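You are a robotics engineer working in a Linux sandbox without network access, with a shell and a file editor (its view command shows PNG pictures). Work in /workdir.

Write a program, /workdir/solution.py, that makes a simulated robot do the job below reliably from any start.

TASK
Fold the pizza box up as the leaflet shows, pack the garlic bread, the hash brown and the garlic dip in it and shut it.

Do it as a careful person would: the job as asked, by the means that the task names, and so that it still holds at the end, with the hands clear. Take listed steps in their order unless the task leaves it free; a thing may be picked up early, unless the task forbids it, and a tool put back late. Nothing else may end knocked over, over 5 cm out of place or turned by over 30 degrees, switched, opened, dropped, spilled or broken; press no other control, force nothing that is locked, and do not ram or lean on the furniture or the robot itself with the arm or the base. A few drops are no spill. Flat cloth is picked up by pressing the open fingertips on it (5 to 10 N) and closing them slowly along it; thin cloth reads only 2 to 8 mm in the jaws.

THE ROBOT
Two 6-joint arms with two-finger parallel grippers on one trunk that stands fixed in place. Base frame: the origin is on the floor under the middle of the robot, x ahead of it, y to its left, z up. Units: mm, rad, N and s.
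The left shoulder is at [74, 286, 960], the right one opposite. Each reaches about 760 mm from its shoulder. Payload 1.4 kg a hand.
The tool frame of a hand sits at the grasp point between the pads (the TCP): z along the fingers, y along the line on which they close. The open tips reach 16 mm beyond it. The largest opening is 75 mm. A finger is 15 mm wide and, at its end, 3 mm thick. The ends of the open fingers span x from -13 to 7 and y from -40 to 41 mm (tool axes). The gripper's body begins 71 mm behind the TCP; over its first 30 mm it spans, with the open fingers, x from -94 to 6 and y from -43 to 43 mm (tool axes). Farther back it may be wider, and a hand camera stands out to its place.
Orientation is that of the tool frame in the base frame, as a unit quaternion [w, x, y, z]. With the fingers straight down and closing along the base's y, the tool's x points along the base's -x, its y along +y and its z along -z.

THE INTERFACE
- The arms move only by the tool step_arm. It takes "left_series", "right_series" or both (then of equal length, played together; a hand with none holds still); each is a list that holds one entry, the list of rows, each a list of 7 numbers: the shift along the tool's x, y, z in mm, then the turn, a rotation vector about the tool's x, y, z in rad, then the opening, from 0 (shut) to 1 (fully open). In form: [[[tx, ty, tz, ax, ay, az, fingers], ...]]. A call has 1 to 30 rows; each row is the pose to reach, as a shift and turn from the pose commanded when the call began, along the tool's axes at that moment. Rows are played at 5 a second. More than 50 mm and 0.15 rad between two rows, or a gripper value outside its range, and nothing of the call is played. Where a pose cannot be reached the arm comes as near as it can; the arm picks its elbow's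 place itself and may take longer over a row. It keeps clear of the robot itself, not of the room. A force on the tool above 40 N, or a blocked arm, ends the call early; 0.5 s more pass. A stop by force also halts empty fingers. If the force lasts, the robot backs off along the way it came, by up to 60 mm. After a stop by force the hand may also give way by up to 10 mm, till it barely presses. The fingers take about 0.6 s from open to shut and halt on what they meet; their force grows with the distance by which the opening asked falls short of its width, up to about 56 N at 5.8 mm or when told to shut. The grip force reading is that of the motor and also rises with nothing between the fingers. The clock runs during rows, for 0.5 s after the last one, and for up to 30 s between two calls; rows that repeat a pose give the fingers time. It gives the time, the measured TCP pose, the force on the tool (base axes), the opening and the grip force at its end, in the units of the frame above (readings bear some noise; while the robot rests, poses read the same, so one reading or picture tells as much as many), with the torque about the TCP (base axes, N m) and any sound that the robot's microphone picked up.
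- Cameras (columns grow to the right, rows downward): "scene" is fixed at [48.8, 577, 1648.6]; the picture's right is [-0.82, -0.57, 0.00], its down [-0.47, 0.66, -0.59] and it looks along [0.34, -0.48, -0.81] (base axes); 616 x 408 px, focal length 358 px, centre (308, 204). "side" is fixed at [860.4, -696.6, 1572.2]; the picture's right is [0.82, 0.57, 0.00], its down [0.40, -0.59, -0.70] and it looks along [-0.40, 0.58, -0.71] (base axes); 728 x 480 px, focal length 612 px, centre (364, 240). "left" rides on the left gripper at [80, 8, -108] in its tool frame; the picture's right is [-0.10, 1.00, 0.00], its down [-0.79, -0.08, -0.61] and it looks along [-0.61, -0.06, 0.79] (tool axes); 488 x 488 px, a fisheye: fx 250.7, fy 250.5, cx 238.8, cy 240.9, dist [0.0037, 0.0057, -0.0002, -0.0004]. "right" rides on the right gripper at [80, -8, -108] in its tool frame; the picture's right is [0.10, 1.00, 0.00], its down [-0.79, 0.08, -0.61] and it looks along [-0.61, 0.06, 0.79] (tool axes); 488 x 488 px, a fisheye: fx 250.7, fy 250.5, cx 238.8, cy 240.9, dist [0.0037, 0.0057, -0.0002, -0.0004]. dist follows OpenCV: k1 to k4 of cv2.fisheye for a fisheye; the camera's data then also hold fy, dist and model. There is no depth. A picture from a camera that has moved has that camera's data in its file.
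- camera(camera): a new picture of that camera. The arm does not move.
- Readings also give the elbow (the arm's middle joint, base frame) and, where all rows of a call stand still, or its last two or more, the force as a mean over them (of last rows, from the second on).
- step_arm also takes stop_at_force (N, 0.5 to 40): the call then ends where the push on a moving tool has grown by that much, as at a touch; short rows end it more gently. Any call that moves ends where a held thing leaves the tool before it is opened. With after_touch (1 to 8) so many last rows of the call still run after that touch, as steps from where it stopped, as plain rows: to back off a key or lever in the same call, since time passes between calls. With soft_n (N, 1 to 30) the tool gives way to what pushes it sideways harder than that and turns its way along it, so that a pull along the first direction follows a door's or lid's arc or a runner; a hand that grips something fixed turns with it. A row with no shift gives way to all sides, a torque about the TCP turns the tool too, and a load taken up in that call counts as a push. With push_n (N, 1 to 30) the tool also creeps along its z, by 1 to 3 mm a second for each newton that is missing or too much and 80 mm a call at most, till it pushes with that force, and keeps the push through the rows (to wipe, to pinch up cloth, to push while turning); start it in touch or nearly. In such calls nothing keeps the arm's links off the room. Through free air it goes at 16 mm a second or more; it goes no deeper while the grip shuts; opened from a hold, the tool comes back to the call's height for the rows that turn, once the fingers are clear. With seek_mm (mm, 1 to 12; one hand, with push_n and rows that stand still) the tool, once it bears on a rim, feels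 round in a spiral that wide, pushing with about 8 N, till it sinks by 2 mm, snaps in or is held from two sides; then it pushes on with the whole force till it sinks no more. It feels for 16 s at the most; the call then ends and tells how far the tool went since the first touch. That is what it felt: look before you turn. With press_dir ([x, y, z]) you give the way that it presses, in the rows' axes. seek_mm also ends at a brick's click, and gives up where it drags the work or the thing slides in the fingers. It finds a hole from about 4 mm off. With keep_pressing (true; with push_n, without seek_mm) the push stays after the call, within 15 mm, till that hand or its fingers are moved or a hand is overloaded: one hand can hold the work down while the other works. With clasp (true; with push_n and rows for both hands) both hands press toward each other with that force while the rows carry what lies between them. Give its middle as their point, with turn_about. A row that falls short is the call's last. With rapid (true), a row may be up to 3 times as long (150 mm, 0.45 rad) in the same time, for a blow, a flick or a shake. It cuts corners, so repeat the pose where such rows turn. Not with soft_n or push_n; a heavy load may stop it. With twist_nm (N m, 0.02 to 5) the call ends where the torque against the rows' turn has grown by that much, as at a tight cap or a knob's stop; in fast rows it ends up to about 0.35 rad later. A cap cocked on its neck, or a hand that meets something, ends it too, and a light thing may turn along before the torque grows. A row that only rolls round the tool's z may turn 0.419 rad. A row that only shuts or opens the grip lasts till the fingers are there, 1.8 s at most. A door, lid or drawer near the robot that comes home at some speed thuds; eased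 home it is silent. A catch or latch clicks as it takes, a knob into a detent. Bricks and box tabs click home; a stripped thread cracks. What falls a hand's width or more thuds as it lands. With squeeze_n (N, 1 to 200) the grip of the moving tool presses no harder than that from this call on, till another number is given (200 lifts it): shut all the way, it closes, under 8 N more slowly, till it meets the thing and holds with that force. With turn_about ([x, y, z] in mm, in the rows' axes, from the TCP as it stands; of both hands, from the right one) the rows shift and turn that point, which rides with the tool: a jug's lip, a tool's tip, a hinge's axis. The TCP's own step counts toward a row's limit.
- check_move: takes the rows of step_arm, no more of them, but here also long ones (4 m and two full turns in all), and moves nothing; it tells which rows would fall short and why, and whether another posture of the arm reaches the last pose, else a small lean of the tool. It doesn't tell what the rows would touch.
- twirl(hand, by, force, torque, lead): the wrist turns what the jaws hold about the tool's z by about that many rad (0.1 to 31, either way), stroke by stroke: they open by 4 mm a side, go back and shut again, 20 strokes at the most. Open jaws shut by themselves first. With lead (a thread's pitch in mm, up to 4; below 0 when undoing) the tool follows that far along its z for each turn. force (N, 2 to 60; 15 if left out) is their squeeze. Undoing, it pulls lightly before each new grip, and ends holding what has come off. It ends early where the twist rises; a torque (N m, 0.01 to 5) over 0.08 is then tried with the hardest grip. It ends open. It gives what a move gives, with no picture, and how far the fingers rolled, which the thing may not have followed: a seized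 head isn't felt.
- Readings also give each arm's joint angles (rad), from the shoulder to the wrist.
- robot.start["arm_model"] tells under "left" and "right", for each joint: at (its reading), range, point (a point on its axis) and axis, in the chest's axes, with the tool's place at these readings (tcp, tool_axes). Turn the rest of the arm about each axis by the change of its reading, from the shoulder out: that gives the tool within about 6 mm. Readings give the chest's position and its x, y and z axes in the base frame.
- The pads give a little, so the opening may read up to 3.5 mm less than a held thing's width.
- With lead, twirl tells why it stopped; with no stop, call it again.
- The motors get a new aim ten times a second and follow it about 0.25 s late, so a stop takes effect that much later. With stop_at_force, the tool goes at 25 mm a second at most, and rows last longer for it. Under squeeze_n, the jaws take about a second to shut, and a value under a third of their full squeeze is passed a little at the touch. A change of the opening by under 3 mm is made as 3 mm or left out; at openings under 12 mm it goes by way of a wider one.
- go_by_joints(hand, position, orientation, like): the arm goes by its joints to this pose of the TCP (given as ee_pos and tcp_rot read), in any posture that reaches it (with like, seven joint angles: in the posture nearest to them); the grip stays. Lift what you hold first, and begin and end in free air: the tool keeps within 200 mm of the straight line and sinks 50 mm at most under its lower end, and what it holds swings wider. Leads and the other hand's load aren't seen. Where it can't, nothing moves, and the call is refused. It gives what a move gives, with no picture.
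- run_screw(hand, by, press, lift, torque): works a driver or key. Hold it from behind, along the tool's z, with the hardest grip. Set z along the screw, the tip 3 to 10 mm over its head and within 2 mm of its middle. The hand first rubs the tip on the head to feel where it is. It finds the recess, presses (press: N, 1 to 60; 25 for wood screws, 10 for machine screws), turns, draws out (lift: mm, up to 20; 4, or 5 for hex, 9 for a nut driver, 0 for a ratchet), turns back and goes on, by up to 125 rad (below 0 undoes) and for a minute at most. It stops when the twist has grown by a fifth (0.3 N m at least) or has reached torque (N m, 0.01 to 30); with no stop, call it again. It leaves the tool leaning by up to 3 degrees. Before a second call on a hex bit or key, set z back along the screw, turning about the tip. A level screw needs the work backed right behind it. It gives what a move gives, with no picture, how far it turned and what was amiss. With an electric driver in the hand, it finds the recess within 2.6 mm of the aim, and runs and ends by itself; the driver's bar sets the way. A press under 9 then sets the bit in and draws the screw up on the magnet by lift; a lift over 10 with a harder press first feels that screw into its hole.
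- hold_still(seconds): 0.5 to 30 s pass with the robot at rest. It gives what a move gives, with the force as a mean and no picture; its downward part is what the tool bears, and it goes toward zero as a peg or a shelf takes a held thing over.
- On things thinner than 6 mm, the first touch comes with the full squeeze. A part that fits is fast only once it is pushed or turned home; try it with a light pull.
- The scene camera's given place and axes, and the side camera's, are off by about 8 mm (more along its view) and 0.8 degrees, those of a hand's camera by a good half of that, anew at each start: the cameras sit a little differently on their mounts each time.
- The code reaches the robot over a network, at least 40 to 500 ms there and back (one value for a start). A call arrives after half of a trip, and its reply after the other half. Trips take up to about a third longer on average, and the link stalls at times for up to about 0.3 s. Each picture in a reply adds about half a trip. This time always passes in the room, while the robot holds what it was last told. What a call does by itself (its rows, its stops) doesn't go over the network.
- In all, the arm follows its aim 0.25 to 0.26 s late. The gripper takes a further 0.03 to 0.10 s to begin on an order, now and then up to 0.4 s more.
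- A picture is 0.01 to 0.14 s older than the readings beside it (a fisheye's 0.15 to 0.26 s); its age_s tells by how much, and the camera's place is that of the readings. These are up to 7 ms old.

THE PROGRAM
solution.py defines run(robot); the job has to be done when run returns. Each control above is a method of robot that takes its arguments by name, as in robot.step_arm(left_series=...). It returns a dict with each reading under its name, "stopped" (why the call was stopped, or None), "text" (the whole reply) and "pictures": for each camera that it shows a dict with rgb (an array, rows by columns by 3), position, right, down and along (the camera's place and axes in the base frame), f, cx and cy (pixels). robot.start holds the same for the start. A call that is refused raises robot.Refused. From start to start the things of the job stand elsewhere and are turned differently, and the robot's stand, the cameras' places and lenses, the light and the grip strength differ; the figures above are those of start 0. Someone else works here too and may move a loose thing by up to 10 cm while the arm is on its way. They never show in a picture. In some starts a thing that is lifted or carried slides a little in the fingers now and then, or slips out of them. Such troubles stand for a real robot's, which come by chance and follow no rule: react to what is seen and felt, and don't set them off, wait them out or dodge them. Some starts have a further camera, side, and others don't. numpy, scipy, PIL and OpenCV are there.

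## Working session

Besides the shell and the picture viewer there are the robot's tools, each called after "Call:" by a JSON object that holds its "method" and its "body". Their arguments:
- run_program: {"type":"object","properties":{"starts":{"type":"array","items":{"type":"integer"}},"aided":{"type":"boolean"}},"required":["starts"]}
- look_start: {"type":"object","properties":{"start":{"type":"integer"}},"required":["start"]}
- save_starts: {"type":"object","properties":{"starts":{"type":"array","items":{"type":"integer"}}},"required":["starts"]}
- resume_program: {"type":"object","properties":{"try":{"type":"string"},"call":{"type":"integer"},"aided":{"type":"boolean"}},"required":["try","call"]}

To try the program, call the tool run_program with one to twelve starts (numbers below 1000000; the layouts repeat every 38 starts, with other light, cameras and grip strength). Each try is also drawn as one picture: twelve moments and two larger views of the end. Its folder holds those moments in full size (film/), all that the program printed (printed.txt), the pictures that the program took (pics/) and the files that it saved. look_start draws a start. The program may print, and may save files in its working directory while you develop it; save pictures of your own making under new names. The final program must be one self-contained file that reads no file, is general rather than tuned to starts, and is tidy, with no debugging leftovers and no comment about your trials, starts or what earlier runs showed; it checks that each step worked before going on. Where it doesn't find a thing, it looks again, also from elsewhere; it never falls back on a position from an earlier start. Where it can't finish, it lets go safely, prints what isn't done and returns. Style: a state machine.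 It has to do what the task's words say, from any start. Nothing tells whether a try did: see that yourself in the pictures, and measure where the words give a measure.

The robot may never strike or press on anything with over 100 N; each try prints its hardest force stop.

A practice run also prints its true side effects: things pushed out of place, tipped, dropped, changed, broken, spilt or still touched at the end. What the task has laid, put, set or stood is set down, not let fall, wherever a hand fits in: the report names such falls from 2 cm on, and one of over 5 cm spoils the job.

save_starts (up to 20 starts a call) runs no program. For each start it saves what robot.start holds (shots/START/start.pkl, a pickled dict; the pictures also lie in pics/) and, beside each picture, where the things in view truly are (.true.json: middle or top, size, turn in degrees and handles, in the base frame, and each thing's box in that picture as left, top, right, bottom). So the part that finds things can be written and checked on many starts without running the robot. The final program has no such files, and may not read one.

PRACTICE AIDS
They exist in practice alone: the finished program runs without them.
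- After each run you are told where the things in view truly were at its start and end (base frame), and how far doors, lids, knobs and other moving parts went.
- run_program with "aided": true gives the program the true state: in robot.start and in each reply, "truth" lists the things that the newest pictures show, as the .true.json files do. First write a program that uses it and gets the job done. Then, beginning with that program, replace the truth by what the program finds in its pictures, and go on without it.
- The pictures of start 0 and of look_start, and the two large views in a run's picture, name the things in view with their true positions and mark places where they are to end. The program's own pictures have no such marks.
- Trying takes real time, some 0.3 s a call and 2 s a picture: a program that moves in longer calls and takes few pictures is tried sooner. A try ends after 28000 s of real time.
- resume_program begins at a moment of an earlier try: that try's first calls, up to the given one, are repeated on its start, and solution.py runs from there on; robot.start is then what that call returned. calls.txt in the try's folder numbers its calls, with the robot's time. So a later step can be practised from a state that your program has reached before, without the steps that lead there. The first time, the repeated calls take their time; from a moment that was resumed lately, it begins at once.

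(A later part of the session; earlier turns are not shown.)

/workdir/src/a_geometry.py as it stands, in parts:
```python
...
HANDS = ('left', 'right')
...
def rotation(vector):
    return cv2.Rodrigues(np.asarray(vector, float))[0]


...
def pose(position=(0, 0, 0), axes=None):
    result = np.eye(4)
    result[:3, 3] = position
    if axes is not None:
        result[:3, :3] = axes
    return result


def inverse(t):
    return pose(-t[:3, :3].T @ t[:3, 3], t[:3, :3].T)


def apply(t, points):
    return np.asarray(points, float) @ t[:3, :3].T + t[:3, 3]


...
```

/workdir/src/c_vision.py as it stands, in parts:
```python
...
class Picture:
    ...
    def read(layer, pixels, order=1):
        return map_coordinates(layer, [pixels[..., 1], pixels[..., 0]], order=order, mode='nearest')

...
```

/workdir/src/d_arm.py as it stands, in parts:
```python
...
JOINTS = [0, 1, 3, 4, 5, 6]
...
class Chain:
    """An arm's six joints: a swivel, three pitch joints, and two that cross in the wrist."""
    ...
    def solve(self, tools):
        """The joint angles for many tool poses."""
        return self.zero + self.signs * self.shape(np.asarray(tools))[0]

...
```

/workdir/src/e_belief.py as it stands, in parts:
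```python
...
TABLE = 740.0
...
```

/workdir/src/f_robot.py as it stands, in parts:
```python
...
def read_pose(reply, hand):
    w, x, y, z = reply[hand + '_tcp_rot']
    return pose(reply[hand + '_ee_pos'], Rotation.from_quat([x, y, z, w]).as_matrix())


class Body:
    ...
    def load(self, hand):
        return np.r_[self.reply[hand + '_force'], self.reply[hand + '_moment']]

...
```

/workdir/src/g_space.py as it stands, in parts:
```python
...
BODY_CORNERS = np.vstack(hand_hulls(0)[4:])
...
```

```bash
cd /workdir && python3 dev/calls.py 073_341 56 66 s-,fe- ; python3 dev/tip.py 073_341 58 64; for s in 214 245 305 310 320 327 332 333 334 338 346; do dev/lg 073_$s "start the near side" "lift the far ear" | grep -E "plan|width|->" | cut -c1-120 | tail -4| tr '\n' '|' | sed 's/  */ /g'; echo; done; ls runs/073_start341/film | head -30
```

```text
56 t104 hold_still  s-=0 fe-=18 box 417 387 741 -22.0 0 
57 t0 camera left s-=0 fe-=18 box 417 387 741 -22.0 0 
58 t109 step_arm  left 13 [251. 310. 820.] w65.8 [0.3 0.3 0. ] s-=0 fe-=18 box 417 387 741 -22.0 0 
59 t110 hold_still  s-=0 fe-=18 box 417 387 741 -22.0 0 
60 t0 camera left s-=0 fe-=18 box 417 387 741 -22.0 0 
61 t113 step_arm  left 4 [251. 308. 760.] w41.4 [-0.3  0.9  0.7] s-=0 fe-=18 box 418 387 741 -22.0 0 
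62 t115 step_arm  left 12 [244. 301. 774.] w41.4 [0.7 0.1 2.7] s-=39 fe-=14 box 396 390 742 -20.0 0 STOP
63 t118 step_arm  left 10 [281. 288. 819.] w71.4 [-0.3  0.3 -1.3] s-=15 fe-=15 box 397 389 742 -20.0 0 
64 t121 step_arm  left 12 [294. 372. 891.] w75.0 [ 0.1  0.4 -0.5] s-=15 fe-=15 box 397 389 742 -20.0 0 
65 t122 hold_still  s-=15 fe-=15 box 397 389 742 -20.0 0 
66 t0 camera left s-=15 fe-=15 box 397 389 742 -20.0 0 
58 left [-126.3 -134.5   64.9] unloaded [-126.5 -134.8   64.9] z [0.0, -0.0, -1.0] w65.8 [0.2 0.4 0. ]
59 left [-126.3 -135.1   65. ] unloaded [-126.6 -134.8   64.9] z [0.0, -0.0, -1.0] w65.8 [ 0.7 -0.8  0.2] right [ 136.3 -797.   244.9] unloaded [ 136.7 -797.1  244.8] z [-0.0, 0.0, -1.0] w75.0 [-0.5  0.5  0.5]
61 left [-127.4 -135.3    5.3] unloaded [-127.  -135.5    5.3] z [0.0, -0.0, -1.0] w41.4 [-0.6  0.7  0.7]
62 left [-123.  -134.7   19. ] unloaded [-123.1 -134.6   18.7] z [-0.63, 0.04, -0.77] w41.4 [0.6 0.3 2.7]
63 left [ -85.2 -134.4   64.1] unloaded [ -85.4 -134.5   64.3] z [-0.62, 0.05, -0.78] w71.4 [-0.4  0.2 -1.3]
64 left [-92.1 -49.3 138.2] unloaded [-92.  -49.4 138.2] z [0.21, 0.16, -0.97] w75.0 [-0.   0.4 -0.5]
 plan StartSide 1 64 (-60, 0) m6| width side- 41.4 [ 0.1 -0.8 0. ] off [ 0. -0.3 -0.4] fe-=30 box 378 359 0 0| width side- 41.4 [ 2.8 -0.5 8.6] off [ 6.5 2.6 -4.1] s-=62 fe-=26 box 329 364 0 0| -> s-=34 fe-=28 box 378 362 1 0|
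 plan StartSide -1 64 (-60, 0) m7| width side- 41.3 [ 0.4 0.6 -0.2] off [ 0.5 -0.3 0.9] fe-=22 box 371 356 0 0| width side- 41.5 [ 3.1 -0.2 8.5] off [ 3.4 -3.1 -3.5] s-=61 fe-=19 box 321 353 0 0| -> s-=33 fe-=21 box 379 353 -1 0|
 plan StartSide -1 60 (-60, 0) m6| width side- 41.6 [ 0.1 -0.8 0.6] off [ 2. -0.1 0. ] fe-=17 box 400 453 15 0| width side- 41.6 [ 4.7 -0.1 10.1] off [ 9. -3.5 -5.1] s-=57 fe-=15 box 354 449 14 0| -> s-=28 fe-=18 box 409 454 13 0|
 plan StartSide -1 64 (-60, 0) m9| width side- 41.4 [-0.4 0.2 0.1] off [1. 0.1 0.1] fe-=17 box 416 394 -21 0| width side- 41.4 [ 2.4 -0.7 6.5] off [ -2.9 -12.8 -2.5] s-=65 fe-=13 box 371 393 -21 5| -> s-=36 fe-=14 box 422 391 -21 0|
 plan StartSide 1 64 (-60, 0) m8| width side- 41.5 [-0.2 1.5 0.5] off [-0.4 -0.1 -1. ] fe-=21 box 384 424 -2 0| width side- 41.5 [ 3.1 -0.4 8.8] off [ 7.3 5. -3.8] s-=60 fe-=14 box 337 433 -2 0| -> s-=33 fe-=17 box 387 428 -1 0|
 plan StartSide -1 60 (-60, 0) m10| width side- 41.4 [ 0.5 -0.2 -0.2] off [ 0.8 0.1 -0.5] fe-=18 box 404 418 7 0| width side- 41.4 [ 3.9 -1.1 9.3] off [ 7. -3.7 -5.3] s-=56 fe-=14 box 359 414 7 0| -> s-=30 fe-=17 box 412 415 6 0|
 plan StartSide -1 60 (-60, 0) m10| width side- 41.4 [-0.8 -0.6 0.6] off [ 0.3 -0.2 0.5] fe-=23 box 412 390 -24 0| width side- 41.4 [0.2 0.4 3.5] off [ -5.6 -23.1 -1.4] s-=63 fe-=18 box 370 391 -24 10| -> s-=33 fe-=19 box 417 389 -23 0|
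 plan StartSide -1 60 (-60, 0) m8| width side- 41.3 [ 0. -0.1 0.9] off [-0.6 -0.5 -0.6] fe-=16 box 394 457 24 0| width side- 41.3 [ 2.6 -0.9 8.4] off [ 9.1 -5.5 -5.2] s-=56 fe-=11 box 350 452 23 0| -> s-=29 fe-=15 box 402 457 22 0|
 plan StartSide -1 60 (-60, 0) m10| width side- 41.5 [ 0.6 -0.5 -0.2] off [ 0.4 -0.2 -1.7] fe-=27 box 436 397 -3 0| width side- 41.5 [2.7 0. 9.6] off [ 2.7 -2.7 -3.6] s-=56 fe-=19 box 385 396 -3 0| -> s-=30 fe-=23 box 441 395 -4 0|
 plan StartSide -1 64 (-60, 0) m6| width side- 41.1 [-0.1 0.2 -0.9] off [ 0.1 -0.3 -0.1] fe-=16 box 385 324 1 0| width side- 41.1 [ 2.9 -0.3 8.2] off [ 3.5 -3.9 -4.1] s-=60 fe-=10 box 337 321 0 0| -> s-=33 fe-=14 box 394 321 0 0|
 plan StartSide -1 64 (-60, 0) m10| width side- 41.6 [ 0.1 -0.1 0.5] off [-0.1 0.2 -0.3] fe-=25 box 417 363 -24 0| width side- 41.6 [1.6 0.6 5.6] off [ -3.8 -14.4 -2.5] s-=64 fe-=20 box 372 363 -24 6| -> s-=35 fe-=22 box 422 361 -23 0|
00_0s.png
01_32s.png
02_55s.png
03_103s.png
04_129s.png
05_202s.png
06_260s.png
07_364s.png
08_457s.png
09_634s.png
10_745s.png
11_794s.png
```

```bash
cd /workdir && for s in 320 245 338 214; do n=$(dev/lg 073_$s | grep "== press the tabs" | head -1 | sed 's/.*@\([0-9]*\).*/\1/'); echo "## $s"; python3 dev/calls.py 073_$s $n $((n+10)) top,inner,front | cut -c1-150;  python3 dev/tip.py 073_$s $((n+4)) $((n+8)) | grep left| cut -c1-170; done; dev/lg 073_320 "press the tabs home" | grep -E "^==|->" | cut -c1-150 | paste - - | sed 's/s-=.*front=//' | cut -c1-150
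```

```text
## 320
212 t0 camera right front=90 top=82 inner=97 box 359 158 742 -7.0 0 
213 t493 step_arm  right 16 [ 254. -396. 1014.] w74.8 [ 0.7 -0.5  1.2] front=90 top=82 inner=97 box 359 158 742 -7.0 0 
214 t499 step_arm  left 25 [346.  48. 880.] w75.1 [-1.2  1.  -1.1] front=90 top=82 inner=97 box 359 158 742 -7.0 0 
215 t500 hold_still  front=90 top=82 inner=97 box 359 158 742 -7.0 0 
216 t0 camera left front=90 top=82 inner=97 box 359 158 742 -7.0 0 
217 t503 step_arm  left 10 [342.  46. 809.] w74.8 [-2.   0.9 14.4] front=89 top=87 inner=92 box 359 158 742 -7.0 0 
218 t507 hold_still  front=89 top=88 inner=92 box 359 158 742 -7.0 0 
219 t508 step_arm  left 5 [345.  49. 879.] w75.1 [-0.3 -0.4 -0.5] front=89 top=88 inner=92 box 359 158 742 -7.0 0 
220 t509 hold_still  front=89 top=88 inner=92 box 359 158 742 -7.0 0 
221 t0 camera left front=89 top=88 inner=92 box 359 158 742 -7.0 0 
222 t514 step_arm  left 14 [363.  40. 847.] w36.0 [ 0.5 -0.5 -1.2] front=89 top=88 inner=92 box 359 158 742 -7.0 0 
217 left [  -1.1 -101.7   51.6] unloaded [  -2.3 -101.6   50.1] z [-0.0, -0.17, -0.99] w74.8 [-2.1  0.6 14.4]
218 left [  -0.3 -101.6   51.6] unloaded [  -2.2 -101.6   50. ] z [0.0, -0.17, -0.99] w74.8 [-0.9  1.  14.6] right [ -34.5 -564.2  260.3] unloaded [ -34.5 -563.9  260.3] 
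219 left [ -0.5 -99.2 119.2] unloaded [ -0.4 -99.  119.2] z [0.01, -0.17, -0.99] w75.1 [-0.2 -0.4 -0.5]
220 left [ -1.1 -99.  119. ] unloaded [ -0.3 -99.1 119.2] z [0.01, -0.17, -0.99] w75.1 [-1.2 -0.2 -2. ] right [ -34.3 -563.8  260.2] unloaded [ -34.5 -563.9  260.3] z [0.
## 245
221 t0 camera right front=90 top=80 inner=99 box 330 238 742 -7.0 0 
222 t590 step_arm  right 24 [ 234. -393. 1014.] w75.0 [ 1.1 -0.8  0.1] front=90 top=80 inner=99 box 330 238 742 -7.0 0 
223 t596 step_arm  left 25 [319. 143. 873.] w75.0 [-0.8  0.  -0.8] front=90 top=80 inner=99 box 330 238 742 -7.0 0 
224 t598 hold_still  front=90 top=80 inner=99 box 330 238 742 -7.0 0 
225 t0 camera left front=90 top=80 inner=99 box 330 238 742 -7.0 0 
226 t601 step_arm  left 10 [313. 139. 806.] w74.8 [-1.7  1.3 15.1] front=89 top=84 inner=95 box 330 238 742 -7.0 0 
227 t605 hold_still  front=89 top=85 inner=94 box 330 238 742 -7.0 0 
228 t606 step_arm  left 5 [317. 141. 872.] w75.0 [-0.1  0.2 -0.5] front=89 top=85 inner=94 box 330 238 742 -7.0 0 
229 t608 hold_still  front=89 top=85 inner=94 box 330 238 742 -7.0 0 
230 t0 camera left front=89 top=85 inner=94 box 330 238 742 -7.0 0 
231 t612 step_arm  left 14 [339. 131. 838.] w36.0 [ 0.3 -0.8 -0.3] front=89 top=85 inner=94 box 330 238 742 -7.0 0 
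226 left [  -2.4 -102.3   53.5] unloaded [  -3.1 -102.8   52.4] z [-0.01, -0.17, -0.99] w74.8 [-1.8  1.1 15.1]
227 left [  -2.2 -102.2   53.4] unloaded [  -3.1 -102.8   52.3] z [-0.01, -0.17, -0.99] w74.8 [-1.6  1.4 14.2] right [ -21.2 -645.7  255.5] unloaded [ -21.6 -645.8  255.6
228 left [   0.5 -100.1  118.2] unloaded [   0.6 -100.1  118.2] z [0.01, -0.17, -0.99] w75.0 [-0.1  0.2 -0.5]
229 left [   0.4 -100.2  118.2] unloaded [   0.6 -100.2  118.3] z [0.01, -0.17, -0.99] w75.0 [-0.3 -0.1 -0.4] right [ -21.1 -645.9  255.5] unloaded [ -21.6 -645.7  255.6]
## 338
206 t0 camera right front=90 top=81 inner=98 box 367 185 741 -8.0 0 
207 t544 step_arm  right 17 [ 259. -405.  999.] w75.1 [ 0.8 -1.1 -0.4] front=90 top=81 inner=98 box 367 185 741 -8.0 0 
208 t550 step_arm  left 25 [350.  89. 868.] w75.1 [0.3 0.1 0.1] front=90 top=81 inner=98 box 367 185 741 -8.0 0 
209 t552 hold_still  front=90 top=81 inner=98 box 367 185 741 -8.0 0 
210 t0 camera left front=90 top=81 inner=98 box 367 185 741 -8.0 0 
211 t556 step_arm  left 10 [347.  88. 802.] w75.1 [-2.1  1.7 27.9] front=90 top=95 inner=84 box 367 185 741 -8.0 0 
212 t560 hold_still  front=90 top=95 inner=84 box 367 185 741 -8.0 0 
213 t561 step_arm  left 5 [351.  87. 866.] w75.1 [-0.3 -0.7 -1.8] front=89 top=95 inner=84 box 367 185 742 -8.0 0 
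214 t563 hold_still  front=89 top=95 inner=84 box 367 185 742 -8.0 0 
215 t0 camera left front=89 top=95 inner=84 box 367 185 742 -8.0 0 
216 t568 step_arm  left 14 [371.  76. 832.] w36.0 [ 0.7 -0.1 -1.4] front=89 top=95 inner=84 box 367 185 742 -8.0 0 
211 left [ -0.7 -94.9  48.7] unloaded [ -2.2 -95.3  46. ] z [-0.01, -0.13, -0.99] w75.1 [-2.3  1.4 27.9]
212 left [ -1.7 -94.6  48.5] unloaded [ -2.2 -95.2  46. ] z [-0.01, -0.13, -0.99] w75.1 [-3.4  1.3 26.2] right [ -26.5 -594.2  244.5] unloaded [ -26.4 -594.2  244.5] z [-
213 left [  1.4 -96.3 110. ] unloaded [  1.6 -96.  110.2] z [0.0, -0.13, -0.99] w75.1 [-0.2 -0.7 -1.8]
214 left [  2.  -96.3 110.6] unloaded [  1.5 -96.2 110.6] z [0.0, -0.13, -0.99] w75.1 [ 0.7 -0.1 -0.9] right [ -26.2 -594.2  244.5] unloaded [ -26.4 -594.2  244.5] z [-0.
## 214
230 t0 camera right front=89 top=83 inner=96 box 344 214 741 -7.0 0 
231 t541 step_arm  right 18 [ 254. -399.  999.] w74.9 [ 1.6 -1.4  0.4] front=89 top=83 inner=96 box 344 214 741 -7.0 0 
232 t546 step_arm  left 25 [333. 117. 867.] w74.9 [-1.3  0.9 -0.1] front=89 top=83 inner=96 box 344 214 741 -7.0 0 
233 t548 hold_still  front=89 top=83 inner=96 box 344 214 741 -7.0 0 
234 t0 camera left front=89 top=83 inner=96 box 344 214 741 -7.0 0 
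235 t551 step_arm  left 10 [330. 118. 803.] w74.5 [-3.   1.1 27.1] front=90 top=95 inner=84 box 344 214 741 -7.0 0 
236 t554 hold_still  front=90 top=95 inner=84 box 344 214 741 -7.0 0 
237 t556 step_arm  left 5 [333. 117. 865.] w74.9 [ 0.8  0.  -0.2] front=90 top=95 inner=84 box 344 214 742 -7.0 0 
238 t557 hold_still  front=90 top=95 inner=84 box 344 214 742 -7.0 0 
239 t0 camera left front=90 top=95 inner=84 box 344 214 742 -7.0 0 
240 t561 step_arm  left 14 [353. 109. 832.] w36.0 [ 1.7 -0.6 -1.2] front=90 top=95 inner=84 box 344 214 742 -7.0 0 
235 left [ -2.3 -95.3  49.8] unloaded [ -4.2 -95.8  47.5] z [-0.0, -0.13, -0.99] w74.5 [-3.1  0.7 27.1]
236 left [ -1.8 -95.9  49.2] unloaded [ -3.7 -96.   47.1] z [-0.0, -0.13, -0.99] w74.5 [-2.6  0.2 25.7] right [ -20.3 -619.7  243.9] unloaded [ -21.3 -619.2  244.1] z [0.
237 left [ -0.1 -96.3 110. ] unloaded [ -0.7 -96.3 110. ] z [-0.0, -0.13, -0.99] w74.9 [ 0.8  0.1 -0.2]
238 left [ -0.4 -96.1 110. ] unloaded [ -0.6 -96.4 110. ] z [-0.0, -0.13, -0.99] w74.9 [ 0.4  0.8 -0.3] right [ -21.3 -619.2  244. ] unloaded [ -21.4 -619.3  244.1] z [0.
== press the tabs home #1 @212 t=487	   -> 89 top=88 inner=92 box 359 158 -7 0
== raise the back wall #1 @221 t=509	   -> 90 top=80 inner=98 back=24 lid=12 box 375 146 -9 0
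== take the box up #1 @230 t=533	   -> 90 top=80 inner=98 back=24 lid=12 box 377 146 -9 0
== fold the first wing #1 @234 t=541	   -> 90 top=81 inner=98 back=26 lid=10 flap=-6 w-=93 box 397 186 -213 21
== fold the second wing #1 @245 t=579	   -> 90 top=81 inner=98 back=22 lid=12 flap=-6 w-=93 w+=92 box 395 217 -198 20
== put the box down #1 @256 t=616	   -> 90 top=81 inner=98 back=21 lid=12 flap=-6 w-=93 w+=92 box 369 145 -16 0
== fold the flap #1 @262 t=632	   -> 90 top=79 inner=100 back=21 lid=10 flap=75 w-=93 w+=92 box 364 111 -15 0
== set the box ready #1 @278 t=673	   -> 90 top=79 inner=100 back=21 lid=10 flap=75 w-=93 w+=92 box 364 111 -15 0
== pack the garlic bread #1 @278 t=673	   -> 90 top=79 inner=100 back=21 lid=10 flap=75 w-=93 w+=92 box 364 111 -15 0
== pack the hash brown #1 @289 t=695	   -> 90 top=79 inner=100 back=21 lid=10 flap=75 w-=93 w+=92 box 364 111 -15 0
== pack the garlic dip #1 @299 t=717	   -> 90 top=79 inner=100 back=21 lid=10 flap=75 w-=93 w+=92 box 364 111 -15 0
== shut the lid #1 @309 t=738	   -> 90 top=80 inner=99 back=88 lid=94 flap=86 w-=93 w+=92 box 360 102 -16 0
```

```bash
cd /workdir && cat src/e_belief.py; sed -n 1,110p src/d_arm.py
```

```text
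# --------------------------------------------------------------------------
# What is known: the box's place and folds, and the errors of arms and cameras
# --------------------------------------------------------------------------

TABLE = 740.0
NO_LOAD = np.zeros(6)


def at(x=0.0, y=0.0, yaw=0.0, tilt=0.0, roll=0.0, rise=0.0):
    """A place of the box, in mm and degrees.  With a tilt, it stands on its front edge."""
    return np.array([x, y, yaw, tilt, roll, rise], float)


def placed(place):
    x, y, yaw, tilt, roll, rise = place
    return pose([x, y, TABLE + rise + (CARD / 2 - FRONT_V) * sind(tilt)], turn(Z, yaw) @ turn(X, tilt) @ turn(Y, roll))


def place_of(box):
    """The inverse of `placed`, with the yaw between -270 and 90."""
    yaw, tilt, roll = Rotation.from_matrix(box[:3, :3]).as_euler('ZXY', degrees=True)
    place = at(*box[:2, 3], (yaw + 270) % 360 - 270, tilt, roll)
    return place + at(rise=box[2, 3] - placed(place)[2, 3])


class Belief:
    """A Kalman filter.  The table's top is the reference; all else is measured against the box on it."""

    ARM = [8, 8, 8, 1, 1, 1.5, 1, 1, 2.5, 2.5, 2.5]        # the foot's shift and tilt, the joints' offsets
    MOUNT = [5, 5, 5, 0.3, 0.3, 0.3]
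    FIXED = [10, 10, 14, 0.8, 0.8, 0.8]
    SPREADS = {'box': [0] * 6, 'left arm': ARM, 'right arm': ARM, 'left': MOUNT, 'right': MOUNT,
               'scene': FIXED, 'side': FIXED}
    NOISE = np.diag(np.square([0.6, 0.6, 0.6, 0.12, 0.12, 0.12]))

    def __init__(self, chains):
        self.chains = chains
        ends = np.cumsum([len(spread) for spread in self.SPREADS.values()])
        self.parts = {name: slice(end - len(spread), end) for (name, spread), end in zip(self.SPREADS.items(), ends)}
        self.state = np.zeros(ends[-1])
        self.covariance = np.diag(np.concatenate(list(self.SPREADS.values())) ** 2)
        self.folds = dict.fromkeys(list(PANELS)[1:], 0.0)
        self.doubts = dict.fromkeys(self.folds, 0.2)

    def part(self, name, state=None):
        return (self.state if state is None else state)[self.parts[name]]

    def reset(self, name, values, covariance):
        part = self.parts[name]
        self.state[part] = values
        self.covariance[part, :] = self.covariance[:, part] = 0
        self.covariance[part, part] = covariance

    def loosen(self, name, spread):
        part = self.parts[name]
        self.covariance[part, part] += np.diag(np.square(spread, dtype=float))

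    def expect_box(self, place, spread=8.0):
        lifted = np.any(place[3:])
        self.reset('box', place, np.diag(np.square([spread, spread, spread / 4, *[2.0 * lifted] * 3])))

    def expect_folds(self, folds, doubt=5.0):
        self.folds = {**self.folds, **folds}
        self.doubts.update(dict.fromkeys(folds, doubt))

    def place(self):
        return self.part('box').copy()

    def box(self, state=None):
        return placed(self.part('box', state))

    def foot(self, hand, state=None):
        errors = self.part(hand + ' arm', state)
        return shifted(np.eye(4), np.r_[errors[:5], 0], self.chains[hand].points[0])

    def joint_errors(self, hand, angles, load, state=None):
        sag = GEAR_GIVE * sum(self.chains[hand].torques(angles, load))
        return np.radians(self.part(hand + ' arm', state)[5:]) + sag

    def truly(self, hand, angles, load=NO_LOAD, state=None):
        """The pose that takes what is read at these joint angles to where it truly is."""
        chain = self.chains[hand]
        bent = chain.forward(angles + self.joint_errors(hand, angles, load, state))
        return self.foot(hand, state) @ bent @ inverse(chain.forward(angles))

    def order(self, hand, tool, push=NO_LOAD):
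        """The pose to command, so that the tool is truly at `tool` while it exerts the load `push`."""
        chain = self.chains[hand]
        angles = chain.solve([inverse(self.foot(hand)) @ tool])[0]
        give = chain.torques(angles, push)[1] / MOTOR_STIFFNESS
        return chain.forward(angles - self.joint_errors(hand, angles, -push) + give)

    def slack(self, hand, tool):
        chain = self.chains[hand]
        return chain.slack(chain.solve([inverse(self.foot(hand)) @ tool])[0] - np.radians(self.part(hand + ' arm')[5:]))

    def camera(self, picture, state=None):
        """Where the camera truly was."""
        eye = remounted(picture.eye, self.part(picture.camera, state))
        if picture.camera in HANDS:
            eye = self.truly(picture.camera, picture.angles, state=state) @ eye
        return eye

    def slopes(self, measure, names):
        now = measure(self.state)
        slopes = np.zeros((len(now), len(self.state)))
        for name in names:
            for k in range(self.parts[name].start, self.parts[name].stop):
                slopes[:, k] = (measure(self.state + 0.01 * np.eye(len(self.state))[k]) - now) / 0.01
        return slopes

    def fit(self, picture, folds):
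        """Fits the box to a picture, beginning at these folds; `accept` then takes the result over."""
        def eye(state=None):
            return inverse(self.box(state)) @ self.camera(picture, state)

        guess = eye()
        slopes = self.slopes(lambda state: shift_between(guess, eye(state), guess[:3, 3]),
                             ['box', picture.camera] + [picture.camera + ' arm'] * (picture.camera in HANDS))
        spread = slopes @ self.covariance @ slopes.T + self.NOISE
        picture.card_warmth = card_warmth(picture, guess, folds)
        fit = Fit(picture, guess, spread, folds, self.doubts)
        gain = self.covariance @ slopes.T @ np.linalg.inv(spread)
        fit.outcome = (self.state + gain @ fit.change[:6],
                       self.covariance - gain @ (spread - fit.covariance[:6, :6]) @ gain.T)
        return fit

    def accept(self, fit):
        self.state, covariance = fit.outcome
        self.covariance = (covariance + covariance.T) / 2
        self.folds = fit.folds
        self.doubts = {name: max(doubt, np.clip(abs(self.folds[name]) / 4, 0.2, 2.0))
                       for name, doubt in fit.doubts.items()}

    def supposing(self, place):
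        """A copy that takes the box to be elsewhere."""
        other = copy.deepcopy(self)
        other.expect_box(place)
        return other


# --------------------------------------------------------------------------
# The arms
# --------------------------------------------------------------------------

JOINTS = [0, 1, 3, 4, 5, 6]
OPEN = 75.0
TIP = np.array([2.0, 0, 16.0])
JAW = 0.97                                                        # the opening read, for each mm between the pads
WIDEST = OPEN / JAW
MOTOR_STIFFNESS = np.array([230, 330, 450, 12, 12, 11.0])        # N m a rad, seen in the readings
GEAR_GIVE = np.radians([0.04, 0.04, 0.02, 0.53, 0.7, 0.5])        # rad a N m, not seen in them


class Chain:
    """An arm's six joints: a swivel, three pitch joints, and two that cross in the wrist."""

    def __init__(self, model, chest):
        self.home = np.array(model['at'])[JOINTS]
        self.limits = np.array(model['range'])[JOINTS]
        self.points = np.array(model['point'])[JOINTS] + chest
        self.axes = unit(np.array(model['axis'])[JOINTS])
        self.tool = pose(np.array(model['tcp']) + chest,
                         Rotation.from_matrix(np.array(model['tool_axes']).T).as_matrix())
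        wrist = self.points[5] + self.axes[5] * (self.axes[5] @ (self.points[4] - self.points[5]))
        self.wrist = apply(inverse(self.tool), wrist)
        self.shoulder = np.linalg.norm((self.points[1] - self.points[0])[:2]), self.points[1, 2]
        self.links = np.linalg.norm(np.diff([*self.points[1:4], wrist], axis=0), axis=1)
        angles = self.shape(self.tool[None])[0][0]
        self.signs = np.sign([self.shape(self.forward(self.home + 0.05 * e)[None])[0][0][k] - angles[k]
                              for k, e in enumerate(np.eye(6))])
        self.zero = self.home - self.signs * angles

    def unfold(self, angles):
        """The tool's pose, and each joint's point and axis."""
        link, points, axes = np.eye(4), [], []
        for point, axis, change in zip(self.points, self.axes, angles - self.home):
            points.append(apply(link, point))
            axes.append(link[:3, :3] @ axis)
            link = link @ about(point, rotation(axis * change))
        return link @ self.tool, np.array(points), np.array(axes)

    def forward(self, angles):
        return self.unfold(angles)[0]

    def shape(self, tools):
        """For many tool poses: the joints' plain angles, and shoulder, elbow, neck and wrist."""
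        wrist = tools[:, :3, :3] @ self.wrist + tools[:, :3, 3]
        foot = self.points[0] * [1, 1, 0]
        out = unit((wrist - foot) * [1, 1, 0])
        side = np.cross(Z, out)
        along, camera = tools[:, :3, 2], tools[:, :3, 0]
        pitch = np.arctan2((along * out).sum(1), -along[:, 2])
        yaw = np.arcsin((along * side).sum(1).clip(-1, 1))
        ahead = np.cos(pitch)[:, None] * out + np.sin(pitch)[:, None] * Z
        roll = np.arctan2((np.cross(ahead, along) * camera).sum(1), -(ahead * camera).sum(1))
        neck = wrist + self.links[2] * np.cross(ahead, side)
        shoulder = foot + self.shoulder[0] * out + self.shoulder[1] * Z
        reach, rise = ((neck - shoulder) * out).sum(1), neck[:, 2] - shoulder[:, 2]
        upper, fore = self.links[:2]
        bend = np.arccos(((reach ** 2 + rise ** 2 - upper ** 2 - fore ** 2) / (2 * upper * fore)).clip(-1, 1))
        lift = np.arctan2(rise, reach) + np.arctan2(fore * np.sin(bend), upper + fore * np.cos(bend))
        elbow = shoulder + upper * (np.cos(lift)[:, None] * out + np.sin(lift)[:, None] * Z)
        angles = np.column_stack([np.arctan2(out[:, 1], out[:, 0]), lift, bend, pitch - lift + bend, yaw, roll])
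        return angles, np.stack([shoulder, elbow, neck, wrist], 1)

    def solve(self, tools):
        """The joint angles for many tool poses."""
        return self.zero + self.signs * self.shape(np.asarray(tools))[0]

    def sweep(self, start, goal):
        """The tool's pose at each share of a way on which all joints turn evenly."""
        a, b = self.solve([start, goal])
        return lambda share: self.forward(a + share * (b - a))

    def slack(self, angles):
        """How far (rad) the joints stay from their limits and the elbow from being straight."""
        return np.minimum(angles - self.limits[:, 0] - [0, 0, 0.3, 0, 0.3, 0],
                          self.limits[:, 1] - angles - [0, 0, 0.22, 0, 0.3, 0]).min()

    def torques(self, angles, load):
        """On each joint (N m): from the arm's weight, and from a load (force, moment round the TCP)."""
        tool, points, axes = self.unfold(angles)
        middles = [(points[1] + points[2]) / 2, (points[2] + points[3]) / 2, (points[3] + points[4]) / 2,
                   points[5], apply(tool, [-42, 0, -95])]
        weights = np.triu(np.ones((6, 5)), -1) * [12.8, 9.8, 4.4, 3.9, 6.9]
        levers = (weights[..., None] * (np.array(middles)[None] - points[:, None])).sum(1)
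        return ((np.cross(levers, -Z) * axes).sum(1) / 1000,
                ((np.cross(tool[:3, 3] - points, load[:3]) / 1000 + load[3:]) * axes).sum(1))


FINGER_PROFILE = [(16, -8, 2.0), (0, -23, 4.6), (-11, -30, 6.5), (-30, -46, 14.5), (-50, -80, 23), (-66, -92, 25)]


def finger_offset(width):
    return width / JAW / 2


def hand_hulls(width):
    """Convex pieces of a hand in its tool frame: two fingers, the rail, the motor, the camera's rod."""
    hulls = []
    for sign in (-1, 1):
        finger = np.array([(x, sign * (finger_offset(width) + y), z) for z, back, thick in FINGER_PROFILE
                           for x in (6.0, back) for y in (0, thick)])
        hulls += [finger[:12], finger[8:]]
    for xs, ys, zs in (((-94, 8), (-46, 46), (-92, -62)), ((-76, -12), (-32, 32), (-165, -92)),
                       ((-12, 98), (-18, 18), (-124, -92))):
        hulls.append(np.array([(x, y, z) for x in xs for y in ys for z in zs], float))
    return hulls
```

```bash
cd /workdir && cat > dev/raw.py <<'P'
import sys,pickle,glob,numpy as np
np.set_printoptions(suppress=True,precision=2,linewidth=220)
r,s=sys.argv[1].split('_')
D=pickle.load(open(glob.glob(f'/workdir/runs/{r}_start{s}/log.pkl')[0],'rb'))
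for e in D['log']:
    if str(e['n']) in sys.argv[2:]:
        h='left' if 'left_series' in e['kw'] else 'right'; R=e['reply']
        print(e['n'],e['state'],np.array(R[h+'_joint angles']),np.array(R[h+'_ee_pos']),np.array(R[h+'_force']),np.array(R[h+'_moment']),'last row',np.array(e['kw'][h+'_series'][0][-1]) if h+'_series' in e['kw'] else '')
        print('    ',[l for l in R['text'].split('\n') if not l.startswith(('left_','right_','chest','t:'))])
P
python3 dev/raw.py 073_341 61 62; dev/lg 073_332 "start the near side" "lift the far ear" | cut -c1-100;  python3 dev/raw.py 073_332 67 68 69 70; python3 dev/raw.py 073_320 214 217; python3 dev/raw.py 073_338 208 211; python3 - <<'P'
import pickle
s=pickle.load(open('/workdir/shots/0/start.pkl','rb'))
print([j['range'] for j in s['arm_model']['left']['joints']] if 'joints' in s['arm_model']['left'] else s['arm_model']['left'])
P
```

```text
61 start the near side [-0.25  0.26  0.    2.58  0.33  1.55  0.95] [251.  307.9 760.4] [-0.3  0.9  0.7] [ 0.01  0.05 -0.05] last row [-0.92 -1.05 59.66 -0.   -0.   -0.    0.  ]
     ["left joints allow a turn about the tool's z of: [3.316, -0.873]"]
62 start the near side [-0.02  0.72  0.    2.    1.09  1.8   1.27] [244.2 301.4 773.9] [0.7 0.1 2.7] [-0.1  -0.26 -0.06] last row [17.21 11.34  8.   -1.04 -0.03 -0.06  0.  ]
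     ["left joints allow a turn about the tool's z of: [3.491, -0.698]", 'stops so far: 1, the hardest at 40 N', 'stopped in row 9 (left hand): the force on the tool passed its limit at 40 N (the readings are from after the stop); the commanded pose is now the measured one']
== start the near side #1 @58 t=106
   plan StartSide -1 60 (-60, 0) at [420. 390. -24.   0.] m10 11s
   plan StartSide -1 60 (-60, 0)  m10
   width side- 41.4 [-0.8 -0.6  0.6] off [ 0.3 -0.2  0.5] fe-=23 box 412 390 -24 0
   width side- 41.4 [0.2 0.4 3.5] off [ -5.6 -23.1  -1.4] s-=63 fe-=18 box 370 391 -24 10
   -> s-=33 fe-=19 box 417 389 -23 0
214 press the tabs home [ 0.76  0.41  0.    1.71  0.86  1.43 -0.98] [345.8  47.8 880. ] [-1.2  1.  -1.1] [ 0.05 -0.05  0.01] last row [ 160.86 -108.15  -13.28   -0.27    0.03   -3.12    1.  ]
     ["left joints allow a turn about the tool's z of: [1.047, -3.142]"]
217 press the tabs home [ 0.76  0.53  0.    1.83  0.63  1.41 -0.99] [342.3  46.3 809.3] [-2.   0.9 14.4] [-0.03 -0.47  0.06] last row [ 11.61 -12.61  76.46   0.05  -0.02   0.     1.  ]
     ["left joints allow a turn about the tool's z of: [1.047, -3.142]"]
208 press the tabs home [ 0.65  0.42  0.    1.75  0.9   1.4  -1.01] [350.3  89.1 868.4] [0.3 0.1 0.1] [ 0.    0.04 -0.01] last row [160.12 -85.77  -9.87  -0.23  -0.02  -3.13   1.  ]
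     ["left joints allow a turn about the tool's z of: [1.047, -3.142]"]
211 press the tabs home [ 0.66  0.54  0.    1.86  0.69  1.4  -1.  ] [347.3  88.1 801.9] [-2.1  1.7 27.9] [-0.16 -0.63  0.  ] last row [ 8.47 -6.86 76.37  0.05 -0.02 -0.    1.  ]
     ["left joints allow a turn about the tool's z of: [1.047, -3.142]"]
{'at': [0.79063, 0.34331, 0.0, 1.52873, 1.27392, 1.57429, 0.78749], 'range': [[-2.58309, 3.01942], [-1.53589, 2.05949], [0.0, 0.0], [0.03491, 3.05433], [-1.53589, 1.53589], [0.03491, 3.10669], [-2.05949, 2.05949]], 'point': [[60.0, 300.0, -40.9], [74.0, 285.8, 0.0], [74.0, 285.8, 0.0], [136.5, 222.6, 248.6], [313.6, 43.6, 233.2], [341.2, 15.8, 159.1], [313.4, 44.1, 123.9]], 'axis': [[0.0, 0.0, -1.0], [0.7108, 0.7033, 0.0], [0.0, 0.0, 0.0], [0.7108, 0.7033, 0.0], [0.7108, 0.7033, 0.0], [0.7033, -0.7108, -0.0043], [0.0006, -0.0054, 1.0]], 'slides': [False, False, False, False, False, False, False], 'tcp': [269.3, 44.9, -7.1], 'tool_axes': [[-1.0, 0.0033, 0.0006], [0.0033, 1.0, 0.0054], [-0.0006, 0.0054, -1.0]]}Traceback (most recent call last):
  File "/workdir/dev/raw.py", line 8, in <module>
    print(e['n'],e['state'],np.array(R[h+'_joint angles']),np.array(R[h+'_ee_pos']),np.array(R[h+'_force']),np.array(R[h+'_moment']),'last row',np.array(e['kw'][h+'_series'][0][-1]) if h+'_series' in e['kw'] else '')
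                                     ~^^^^^^^^^^^^^^^^^^^
KeyError: 'right_joint angles'
```

```bash
cd /workdir && python3 dev/calls.py 073_332 66 76 s-,fe- | cut -c1-140; cat > dev/cmd.py <<'P'
"""cmd.py run n : commanded joint path of a call vs measured"""
exec(open('/workdir/dev/lib.py').read())
np.set_printoptions(precision=2)
r,s=sys.argv[1].split('_'); D=pickle.load(open(glob.glob(f'/workdir/runs/{r}_start{s}/log.pkl')[0],'rb'))
ch={k:Chain(D['model'][k],np.array([0,0,960.])) for k in HANDS}; C={}
for e in D['log']:
    for h in HANDS:
        if h+'_series' in e['kw']:
            R=e['reply']; rows=np.array(e['kw'][h+'_series'][0])
            if h not in C: C[h]=read_pose(R,h)@inverse(pose(rows[-1,:3],rotation(rows[-1,3:6])))
            Ts=[C[h]@pose(r[:3],rotation(r[3:6])) for r in rows]; C[h]=read_pose(R,h) if R['stopped'] else Ts[-1]
            if str(e['n']) in sys.argv[2:]:
                for T in Ts: print('  ',T[:3,3].round(),ch[h].solve([T])[0], 'wrist',apply(T,ch[h].wrist).round(), 'low body %.0f'%(apply(T,BODY_CORNERS)[:,2].min()-TABLE))
                print(e['n'],np.array(R[h+'_ee_pos']),np.array(R[h+'_joint angles'])[JOINTS],R[h+'_force'],R[h+'_moment'])
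P
python3 dev/cmd.py 073_341 62
```

```text
66 t132 hold_still  s-=0 fe-=23 box 413 390 741 -24.0 0 
67 t0 camera left s-=0 fe-=23 box 413 390 741 -24.0 0 
68 t136 step_arm  left 4 [243. 315. 763.] w41.4 [-0.8 -0.6  0.6] s-=0 fe-=23 box 412 390 741 -24.0 0 
69 t139 step_arm  left 11 [227. 307. 770.] w41.4 [1.  0.5 3.5] s-=63 fe-=18 box 370 391 751 -24.0 10 
70 t144 hold_still  s-=63 fe-=18 box 370 391 751 -24.0 10 
71 t147 step_arm  left 10 [279. 306. 843.] w66.6 [-1.1 -0.1 -0.5] s-=33 fe-=19 box 417 389 742 -23.0 0 
72 t148 hold_still  s-=33 fe-=19 box 417 389 742 -23.0 0 
73 t0 camera left s-=33 fe-=19 box 417 389 742 -23.0 0 
74 t153 step_arm  left 15 [419. 385. 829.] w75.0 [-1.8 -0.1 -0.2] s-=33 fe-=19 box 417 389 742 -23.0 0 
75 t154 hold_still  s-=33 fe-=19 box 417 389 742 -23.0 0 
76 t0 camera left s-=33 fe-=19 box 417 389 742 -23.0 0 
   [248. 309. 762.] [-0.2   0.3   2.51  0.44  1.62  1.01] wrist [283. 345. 927.] low body 78
   [247. 308. 764.] [-0.16  0.36  2.43  0.55  1.67  1.06] wrist [297. 338. 926.] low body 74
   [247. 307. 765.] [-0.12  0.43  2.34  0.66  1.71  1.11] wrist [311. 330. 923.] low body 69
   [246. 305. 765.] [-0.09  0.51  2.26  0.76  1.74  1.16] wrist [325. 323. 917.] low body 63
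   [244. 303. 765.] [-0.06  0.59  2.17  0.87  1.77  1.21] wrist [338. 316. 909.] low body 55
   [243. 301. 764.] [-0.03  0.68  2.09  0.97  1.79  1.26] wrist [350. 309. 898.] low body 47
   [241. 300. 762.] [-0.01  0.77  2.01  1.07  1.81  1.31] wrist [360. 303. 886.] low body 37
   [238. 298. 760.] [0.01 0.86 1.92 1.16 1.82 1.35] wrist [369. 297. 871.] low body 27
   [235. 296. 757.] [0.03 0.96 1.84 1.26 1.83 1.4 ] wrist [376. 292. 855.] low body 16
   [231. 295. 754.] [0.04 1.06 1.76 1.35 1.84 1.44] wrist [381. 287. 838.] low body 5
   [231. 295. 754.] [0.04 1.06 1.76 1.35 1.84 1.44] wrist [381. 287. 838.] low body 5
   [231. 295. 754.] [0.04 1.06 1.76 1.35 1.84 1.44] wrist [381. 287. 838.] low body 5
62 [244.2 301.4 773.9] [-0.02  0.72  2.    1.09  1.8   1.27] [0.7, 0.1, 2.7] [-0.1, -0.26, -0.06]
```

```bash
cd /workdir && cat src/h_survey.py; sed -n 1,58p src/g_space.py; cat dev/spy.py; ls runs/073_start245/pics | tail -32 | tr '\n' ' '
```

```text
# --------------------------------------------------------------------------
# Finding things.  A view is a picture with its camera's pose in the base frame.
# --------------------------------------------------------------------------

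def seen(view, layer, points):
    """A layer's values at points of the room, and whether the picture shows them."""
    picture, eye = view
    points = apply(inverse(eye), points)
    pixels = picture.project(points)
    return picture.read(layer, pixels), picture.sees(pixels) & (points[..., 2] > 0)


def coloured(picture, hues, least, most=np.inf):
    """1 where a picture has a hue (degrees) and a saturation within these bounds, -1 where it has not."""
    tint = -np.diff(np.log(gaussian_filter(picture.rgb, (0.6, 0.6, 0)) + 12), axis=2)
    greys = tint[(picture.grey > 60) & (np.linalg.norm(tint, axis=2) < 0.2)]
    tint -= np.median(greys, 0) if len(greys) else 0
    hue, saturation = np.degrees(np.arctan2(tint[..., 1], tint[..., 0])) % 360, np.linalg.norm(tint, axis=2)
    within = (hues[0] < hue) & (hue < hues[1]) & (least < saturation) & (saturation < most)
    return gaussian_filter(np.where(within, 1.0, -1.0), 0.7)


def brownness(picture):
    return coloured(picture, (35, 85), 0.14, 0.62)


def find_pattern(views, layers, inside, outside, middle, reach, step=(18, 18, 6)):
    """The (x, y, yaw) within `reach` of `middle` that lays the points `inside` on the layers, and not those `outside`.

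    Also gives how well they agree, from -1 to 1, in the view that shows them best.
    """
    points, step = np.vstack([inside, outside]), np.array(step, float)
    weights = np.r_[np.full(len(inside), 0.5 / len(inside)), np.full(len(outside), -0.5 / len(outside))]
    for _ in range(3):
        xs, ys, yaws = (m + s * np.arange(-(r // s), r // s + 1) for m, r, s in zip(middle, reach, step))
        shifts = lattice(xs, ys, [TABLE])
        scores = np.array([[np.prod(seen(view, layer, shifts[:, None] + points @ turn(Z, yaw).T), 0) @ weights
                            for view, layer in zip(views, layers)] for yaw in yaws])
        turned, moved = np.unravel_index(scores.sum(1).argmax(), (len(yaws), len(shifts)))
        middle, reach, step = [*shifts[moved, :2], yaws[turned]], np.minimum(1.4 * step, reach), step / 3
    return np.array(middle), scores[turned, :, moved].max()


def find_box(view, folds, middle, reach):
    """Looks for the box's silhouette."""
    eye = apply(inverse(placed(middle)), view[1][:3, 3])
    chosen = np.flatnonzero(MARK_FACE <= 0)[::3]
    rim, axes = mark_places(folds, chosen, 0 * chosen)
    aside = unit(np.cross(np.einsum('nij,nj->ni', axes, MARK_ALONG[chosen]), rim - eye))
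    points = np.vstack([rim + k * aside for k in (-14, 14)])
    on_card = np.isfinite(first_hits(panel_poses(folds), eye, points).min(0))
    place, score = find_pattern([view], [brownness(view[0])], points[on_card][::2], points[~on_card], middle, reach)
    return at(*place), score


def find_food(view, food, foot, middle, reach):
    """Looks for the outline of a food that stands at the height `foot`; gives its pose and the agreement."""
    layer = coloured(view[0], food.hues, food.saturation)
    level = (foot - TABLE + food.height * (0.6 if food.squareness > 4 else 1)) * Z
    inside, outside = (np.vstack([food_outline(food, grown)[k % 2::2] for k, grown in enumerate(rings)]) + level
                       for rings in ((-14, -7, -3), (2, 6, 12)))
    place, score = find_pattern([view], [layer], inside, outside, [*middle, 0],
                                (reach, reach, 90 * (food.length > food.width)), (12, 12, 18))
    return pose([*place[:2], foot], turn(Z, place[2])), score


DRAWINGS = [(a, h) for a in (-152, -54, 49, 153) for h in (134, 221)] + [(-100, 45), (102, 45)]


def find_leaflet(views):
    """Looks for the leaflet's drawings and the paper between them; gives the middle of its foot."""
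    brown = [(0, a + da, h + dh) for a, h in DRAWINGS for da, dh in ((-17, 0), (17, 0), (0, 7), (0, -9))]
    plain = ([(0, a, h) for a in (-200, -102, 0, 102, 200) for h in (100, 165, 180, 255)]
             + [(0, a, h) for a in (-180, -30, 0, 25, 185) for h in (15, 45, 75)]
             + [(0, a, h) for a in (-152, -52, 52, 152) for h in (93, 183, 270)])
    return find_pattern(views, [brownness(picture) for picture, _ in views],
                        brown @ LEAFLET_FACE.T, plain @ LEAFLET_FACE.T, (700, 150, 0), (220, 330, 36))


def find_table_edge(views, limit):
    """The x of the table's front edge: the farthest long line short of `limit` in the table's plane."""
    xs, ys = np.arange(130, 400, 2.0), np.arange(-280, 600, 8.0)
    points = lattice(xs, ys, [TABLE]).reshape(len(ys), len(xs), 3)
    strength = np.zeros(len(xs))
    for view in views:
        light, shown = seen(view, view[0].light, points)
        shown &= seen(view, brownness(view[0]), points)[0] < 0
        eye = view[1][:3, 3]
        for height in (SHELF_LOW, SHELF_HIGH):
            spots = points + (eye - points) * (height - TABLE) / (eye[2] - TABLE)
            shown &= (spots[..., 0] > SHELF_FRONT + 8) | (np.abs(spots[..., 1]) > SHELF_END + 15)
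        clear = maximum_filter1d(~shown, 11, 1, mode='constant', cval=1) == 0
        steps = (np.roll(light, -3, 1) - np.roll(light, 3, 1)) * clear * (xs < limit)
        strength += np.abs(np.median(steps.reshape(-1, 10, len(xs)), 1)).clip(0, 0.2).mean(0) / len(views)
    return xs[strength >= 0.7 * strength.max()].max() - 3 if strength.max() > 0.025 else SHELF_FRONT, strength.max()


# --------------------------------------------------------------------------
# Room for the hands and the box.  Whatever stands above the table is a cloud of points.
# --------------------------------------------------------------------------

def post(x, y, radius, low, high):
    return np.array([(x + radius * cosd(a), y + radius * sind(a), z)
                     for a in range(0, 360, 30) for z in np.arange(low, high + 1, 20)])


SHELF_FRONT, SHELF_END, SHELF_LOW, SHELF_HIGH = 174, 425, 790, 862        # the beam that carries the arms
SHELF_LENGTH = np.linspace(-SHELF_END, SHELF_END, 71)
TRUNK = np.vstack([lattice([SHELF_FRONT], SHELF_LENGTH, np.linspace(SHELF_LOW, SHELF_HIGH, 3)),
                   lattice(np.arange(60, SHELF_FRONT, 20), SHELF_LENGTH[::2], [SHELF_HIGH]),
                   post(60, 300, 74, 860, 1000), post(60, -300, 74, 860, 1000), post(-40, 0, 45, 860, 1400)])

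LEAFLET_FACE = turn(Y, 30)
LEAFLET = lattice([0], np.linspace(-225, 225, 24), np.linspace(0, 310, 17)) @ LEAFLET_FACE.T - 12 * X
BOARD_TOP = TABLE + 10
BOARD = lattice(np.linspace(-150, 150, 16), np.linspace(-112, 112, 12), [BOARD_TOP - TABLE + 3])

Food = namedtuple('Food', 'length width height squareness hues saturation slot')
FOODS = {'garlic bread': Food(104, 49, 21, 2.6, (70, 92), 0.36, (42, 5)),
         'hash brown': Food(76, 48, 18, 4.5, (48, 71), 0.56, (-42, 47)),
         'garlic dip': Food(53, 53, 28, 2.0, (115, 175), 0.07, (-42, -40))}


def food_outline(food, grown=0.0):
    round_ = np.array([(cosd(a), sind(a)) for a in range(0, 360, 12)])
    half = np.array([food.length, food.width]) / 2 + grown
    return np.c_[half * round_ / np.linalg.norm(round_, food.squareness, axis=1, keepdims=True), np.zeros(len(round_))]


def food_cloud(food, where):
    rings = ((0, food.height / 3), (0, food.height), (-12, food.height))
    return apply(where, np.vstack([food_outline(food, grown) + height * Z for grown, height in rings]))


def panel_points(panel, spacing):
    ring = np.vstack([np.linspace(a, b, 1 + math.ceil(np.linalg.norm(b - a) / 6))[:-1]
                      for a, b in zip(panel.hull, np.roll(panel.hull, -1, 0))])
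    low, high = panel.hull.min(0), panel.hull.max(0)
    inner = lattice(np.arange(low[0], high[0], spacing), np.arange(low[1], high[1], spacing), [0])[:, :2]
    inner = inner[(inner @ panel.normals.T < panel.offsets - 2).all(1)]
    return np.c_[np.vstack([ring, inner]), np.full(len(ring) + len(inner), CARD / 2)]


PANEL_POINTS = {name: panel_points(panel, 16) for name, panel in PANELS.items()}


def box_cloud(box, folds, without=()):
    return np.vstack([box[:3, 3]] + [apply(box @ panel_pose(name, folds), points)
                                     for name, points in PANEL_POINTS.items() if name not in without])


class Room:
    """What stands round the box: the table's edge, the leaflet, the board, and the food on it."""
# replays the right-hand pictures taken while packing: estimate against truth
exec(open('/workdir/dev/lib.py').read())
def cases(run):
    d=glob.glob(f'/workdir/runs/{run.split("_")[0]}_start{run.split("_")[1]}')[0]; D=pickle.load(open(d+'/log.pkl','rb'))
    ch={k:Chain(D['model'][k],np.array([0,0,960.])) for k in HANDS}; B=Belief(ch)
    files=sorted(f for f in glob.glob(d+'/pics/*.png') if not f.split('/')[-1].startswith('000'))
    cams=[e for e in D['log'] if e['name']=='camera']; assert len(cams)==len(files),(len(cams),len(files))
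    lookn={l['n'] for l in D['looks']}; last=None; fi=dict(zip([e['n'] for e in cams],files))
    for e in D['log']:
        if e['name']!='camera': last=e['reply']; continue
        if e['kw']['camera']!='right' or e['n'] in lookn or not(e['state'].startswith('pack') or (e['state']=='survey' and e['n']>26)): continue
        L=[l for l in D['looks'] if l['n']>e['n']] or D['looks'][-1:]; B.state=L[0]['state'].copy()
        pic=load(fi[e['n']]); pic.camera='right'; pic.angles=np.array(last['right_joint angles'])[JOINTS]
        snap=pickle.loads(D['snaps'][max(D['snaps'])]); mount=snap['hands']['mounts']['right']
        into=inverse(remounted(mount,B.part('right'))); pic.hide([apply(into,h) for h in hand_hulls(last['right_gripper_width'])[:6]])
        tool=B.truly('right',pic.angles)@read_pose(last,'right')
        for name in ([e['state'][9:]] if e['state']!='survey' else FOODS):
            if name in e['true']: t=e['true'][name]; yield dict(run=run,n=e['n'],pic=pic,eye=B.camera(pic),name=name,true=pose([*t['centre'][:2],t['foot_top_z'][0]],turn(Z,t['yaw'])),tool=tool,file=fi[e['n']])
def draw(c,poses,s=2):
    pic=c['pic']; I=cv2.resize(pic.rgb[...,::-1].astype(np.uint8),None,fx=s,fy=s,interpolation=cv2.INTER_CUBIC); f=FOODS[c['name']]
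    for W,col in zip(poses,[(0,255,0),(0,0,255),(255,0,0)]):
        for h in (0,f.height):
            for p in pic.project(apply(inverse(c['eye'])@W,food_outline(f)+h*Z)): cv2.circle(I,tuple(int(v) for v in (p+.5)*s),1,col,-1)
    m=(pic.project(apply(inverse(c['eye'])@poses[0],[0,0,10]))*s).astype(int).clip(200,488*s-200)
    I=I[m[1]-200:m[1]+200,m[0]-200:m[0]+200].copy(); cv2.putText(I,f"{c['run']} {c['n']}",(3,14),0,.5,(0,255,255)); return I
if __name__=='__main__':
    ims=[]
    for run in sys.argv[1:]:
        for c in cases(run):
            f=FOODS[c['name']]; T=c['true']; W,sc=find_food((c['pic'],c['eye']),f,T[2,3],T[:2,3],36); d=inverse(T)@W
            s=T[:3,3]-c['eye'][:3,3]; u=unit(s*[1,1,0]); e=(W-T)[:3,3]
            print(run,c['n'],c['name'][-5:],'score %.2f'%sc,'along %.0f aside %.0f'%(e@u,e@np.cross(Z,u)),'in food',d[:2,3],'yaw %.0f'%((heading(d)+90)%180-90 if f.length>f.width else 0),'elev %.0f dist %.0f'%(math.degrees(math.asin(-unit(s)[2])),np.linalg.norm(s)))
            ims.append(draw(c,[T,W]))
    cv2.imwrite('/workdir/view/a.png',grid(ims[:12],4))
380_left.json 380_left.png 384_right.json 384_right.png 387_right.json 387_right.png 390_right.json 390_right.png 393_right.json 393_right.png 396_scene.json 396_scene.png 397_side.json 397_side.png 400_left.json 400_left.png 404_right.json 404_right.png 407_right.json 407_right.png 410_right.json 410_right.png 413_right.json 413_right.png 416_scene.json 416_scene.png 417_side.json 417_side.png 420_left.json 420_left.png 423_scene.json 423_scene.png 
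```

```bash
cd /workdir && ls runs/073_start245/pics | grep png | tail -32 | tr '\n' ' '; python3 - <<'P'
import cv2,glob,numpy as np
fs=sorted(glob.glob('/workdir/runs/073_start245/pics/*_right.png'))
print([f[-13:-10] for f in fs[-18:]])
sel=[fs[-15],fs[-14],fs[-13],fs[-12],fs[-11],fs[-10]]
ims=[]
for f in sel:
    I=cv2.imread(f); cv2.putText(I,f[-13:-10],(5,20),0,.7,(0,255,255),2); ims.append(I)
cv2.imwrite('/workdir/view/a.png',np.vstack([np.hstack(ims[:3]),np.hstack(ims[3:])]))
P
```

```text
316_left.png 320_left.png 324_left.png 327_left.png 334_left.png 338_right.png 345_left.png 349_right.png 352_right.png 360_left.png 364_right.png 367_right.png 370_right.png 373_right.png 376_scene.png 377_side.png 380_left.png 384_right.png 387_right.png 390_right.png 393_right.png 396_scene.png 397_side.png 400_left.png 404_right.png 407_right.png 410_right.png 413_right.png 416_scene.png 417_side.png 420_left.png 423_scene.png ['298', '303', '310', '338', '349', '352', '364', '367', '370', '373', '384', '387', '390', '393', '404', '407', '410', '413']
```

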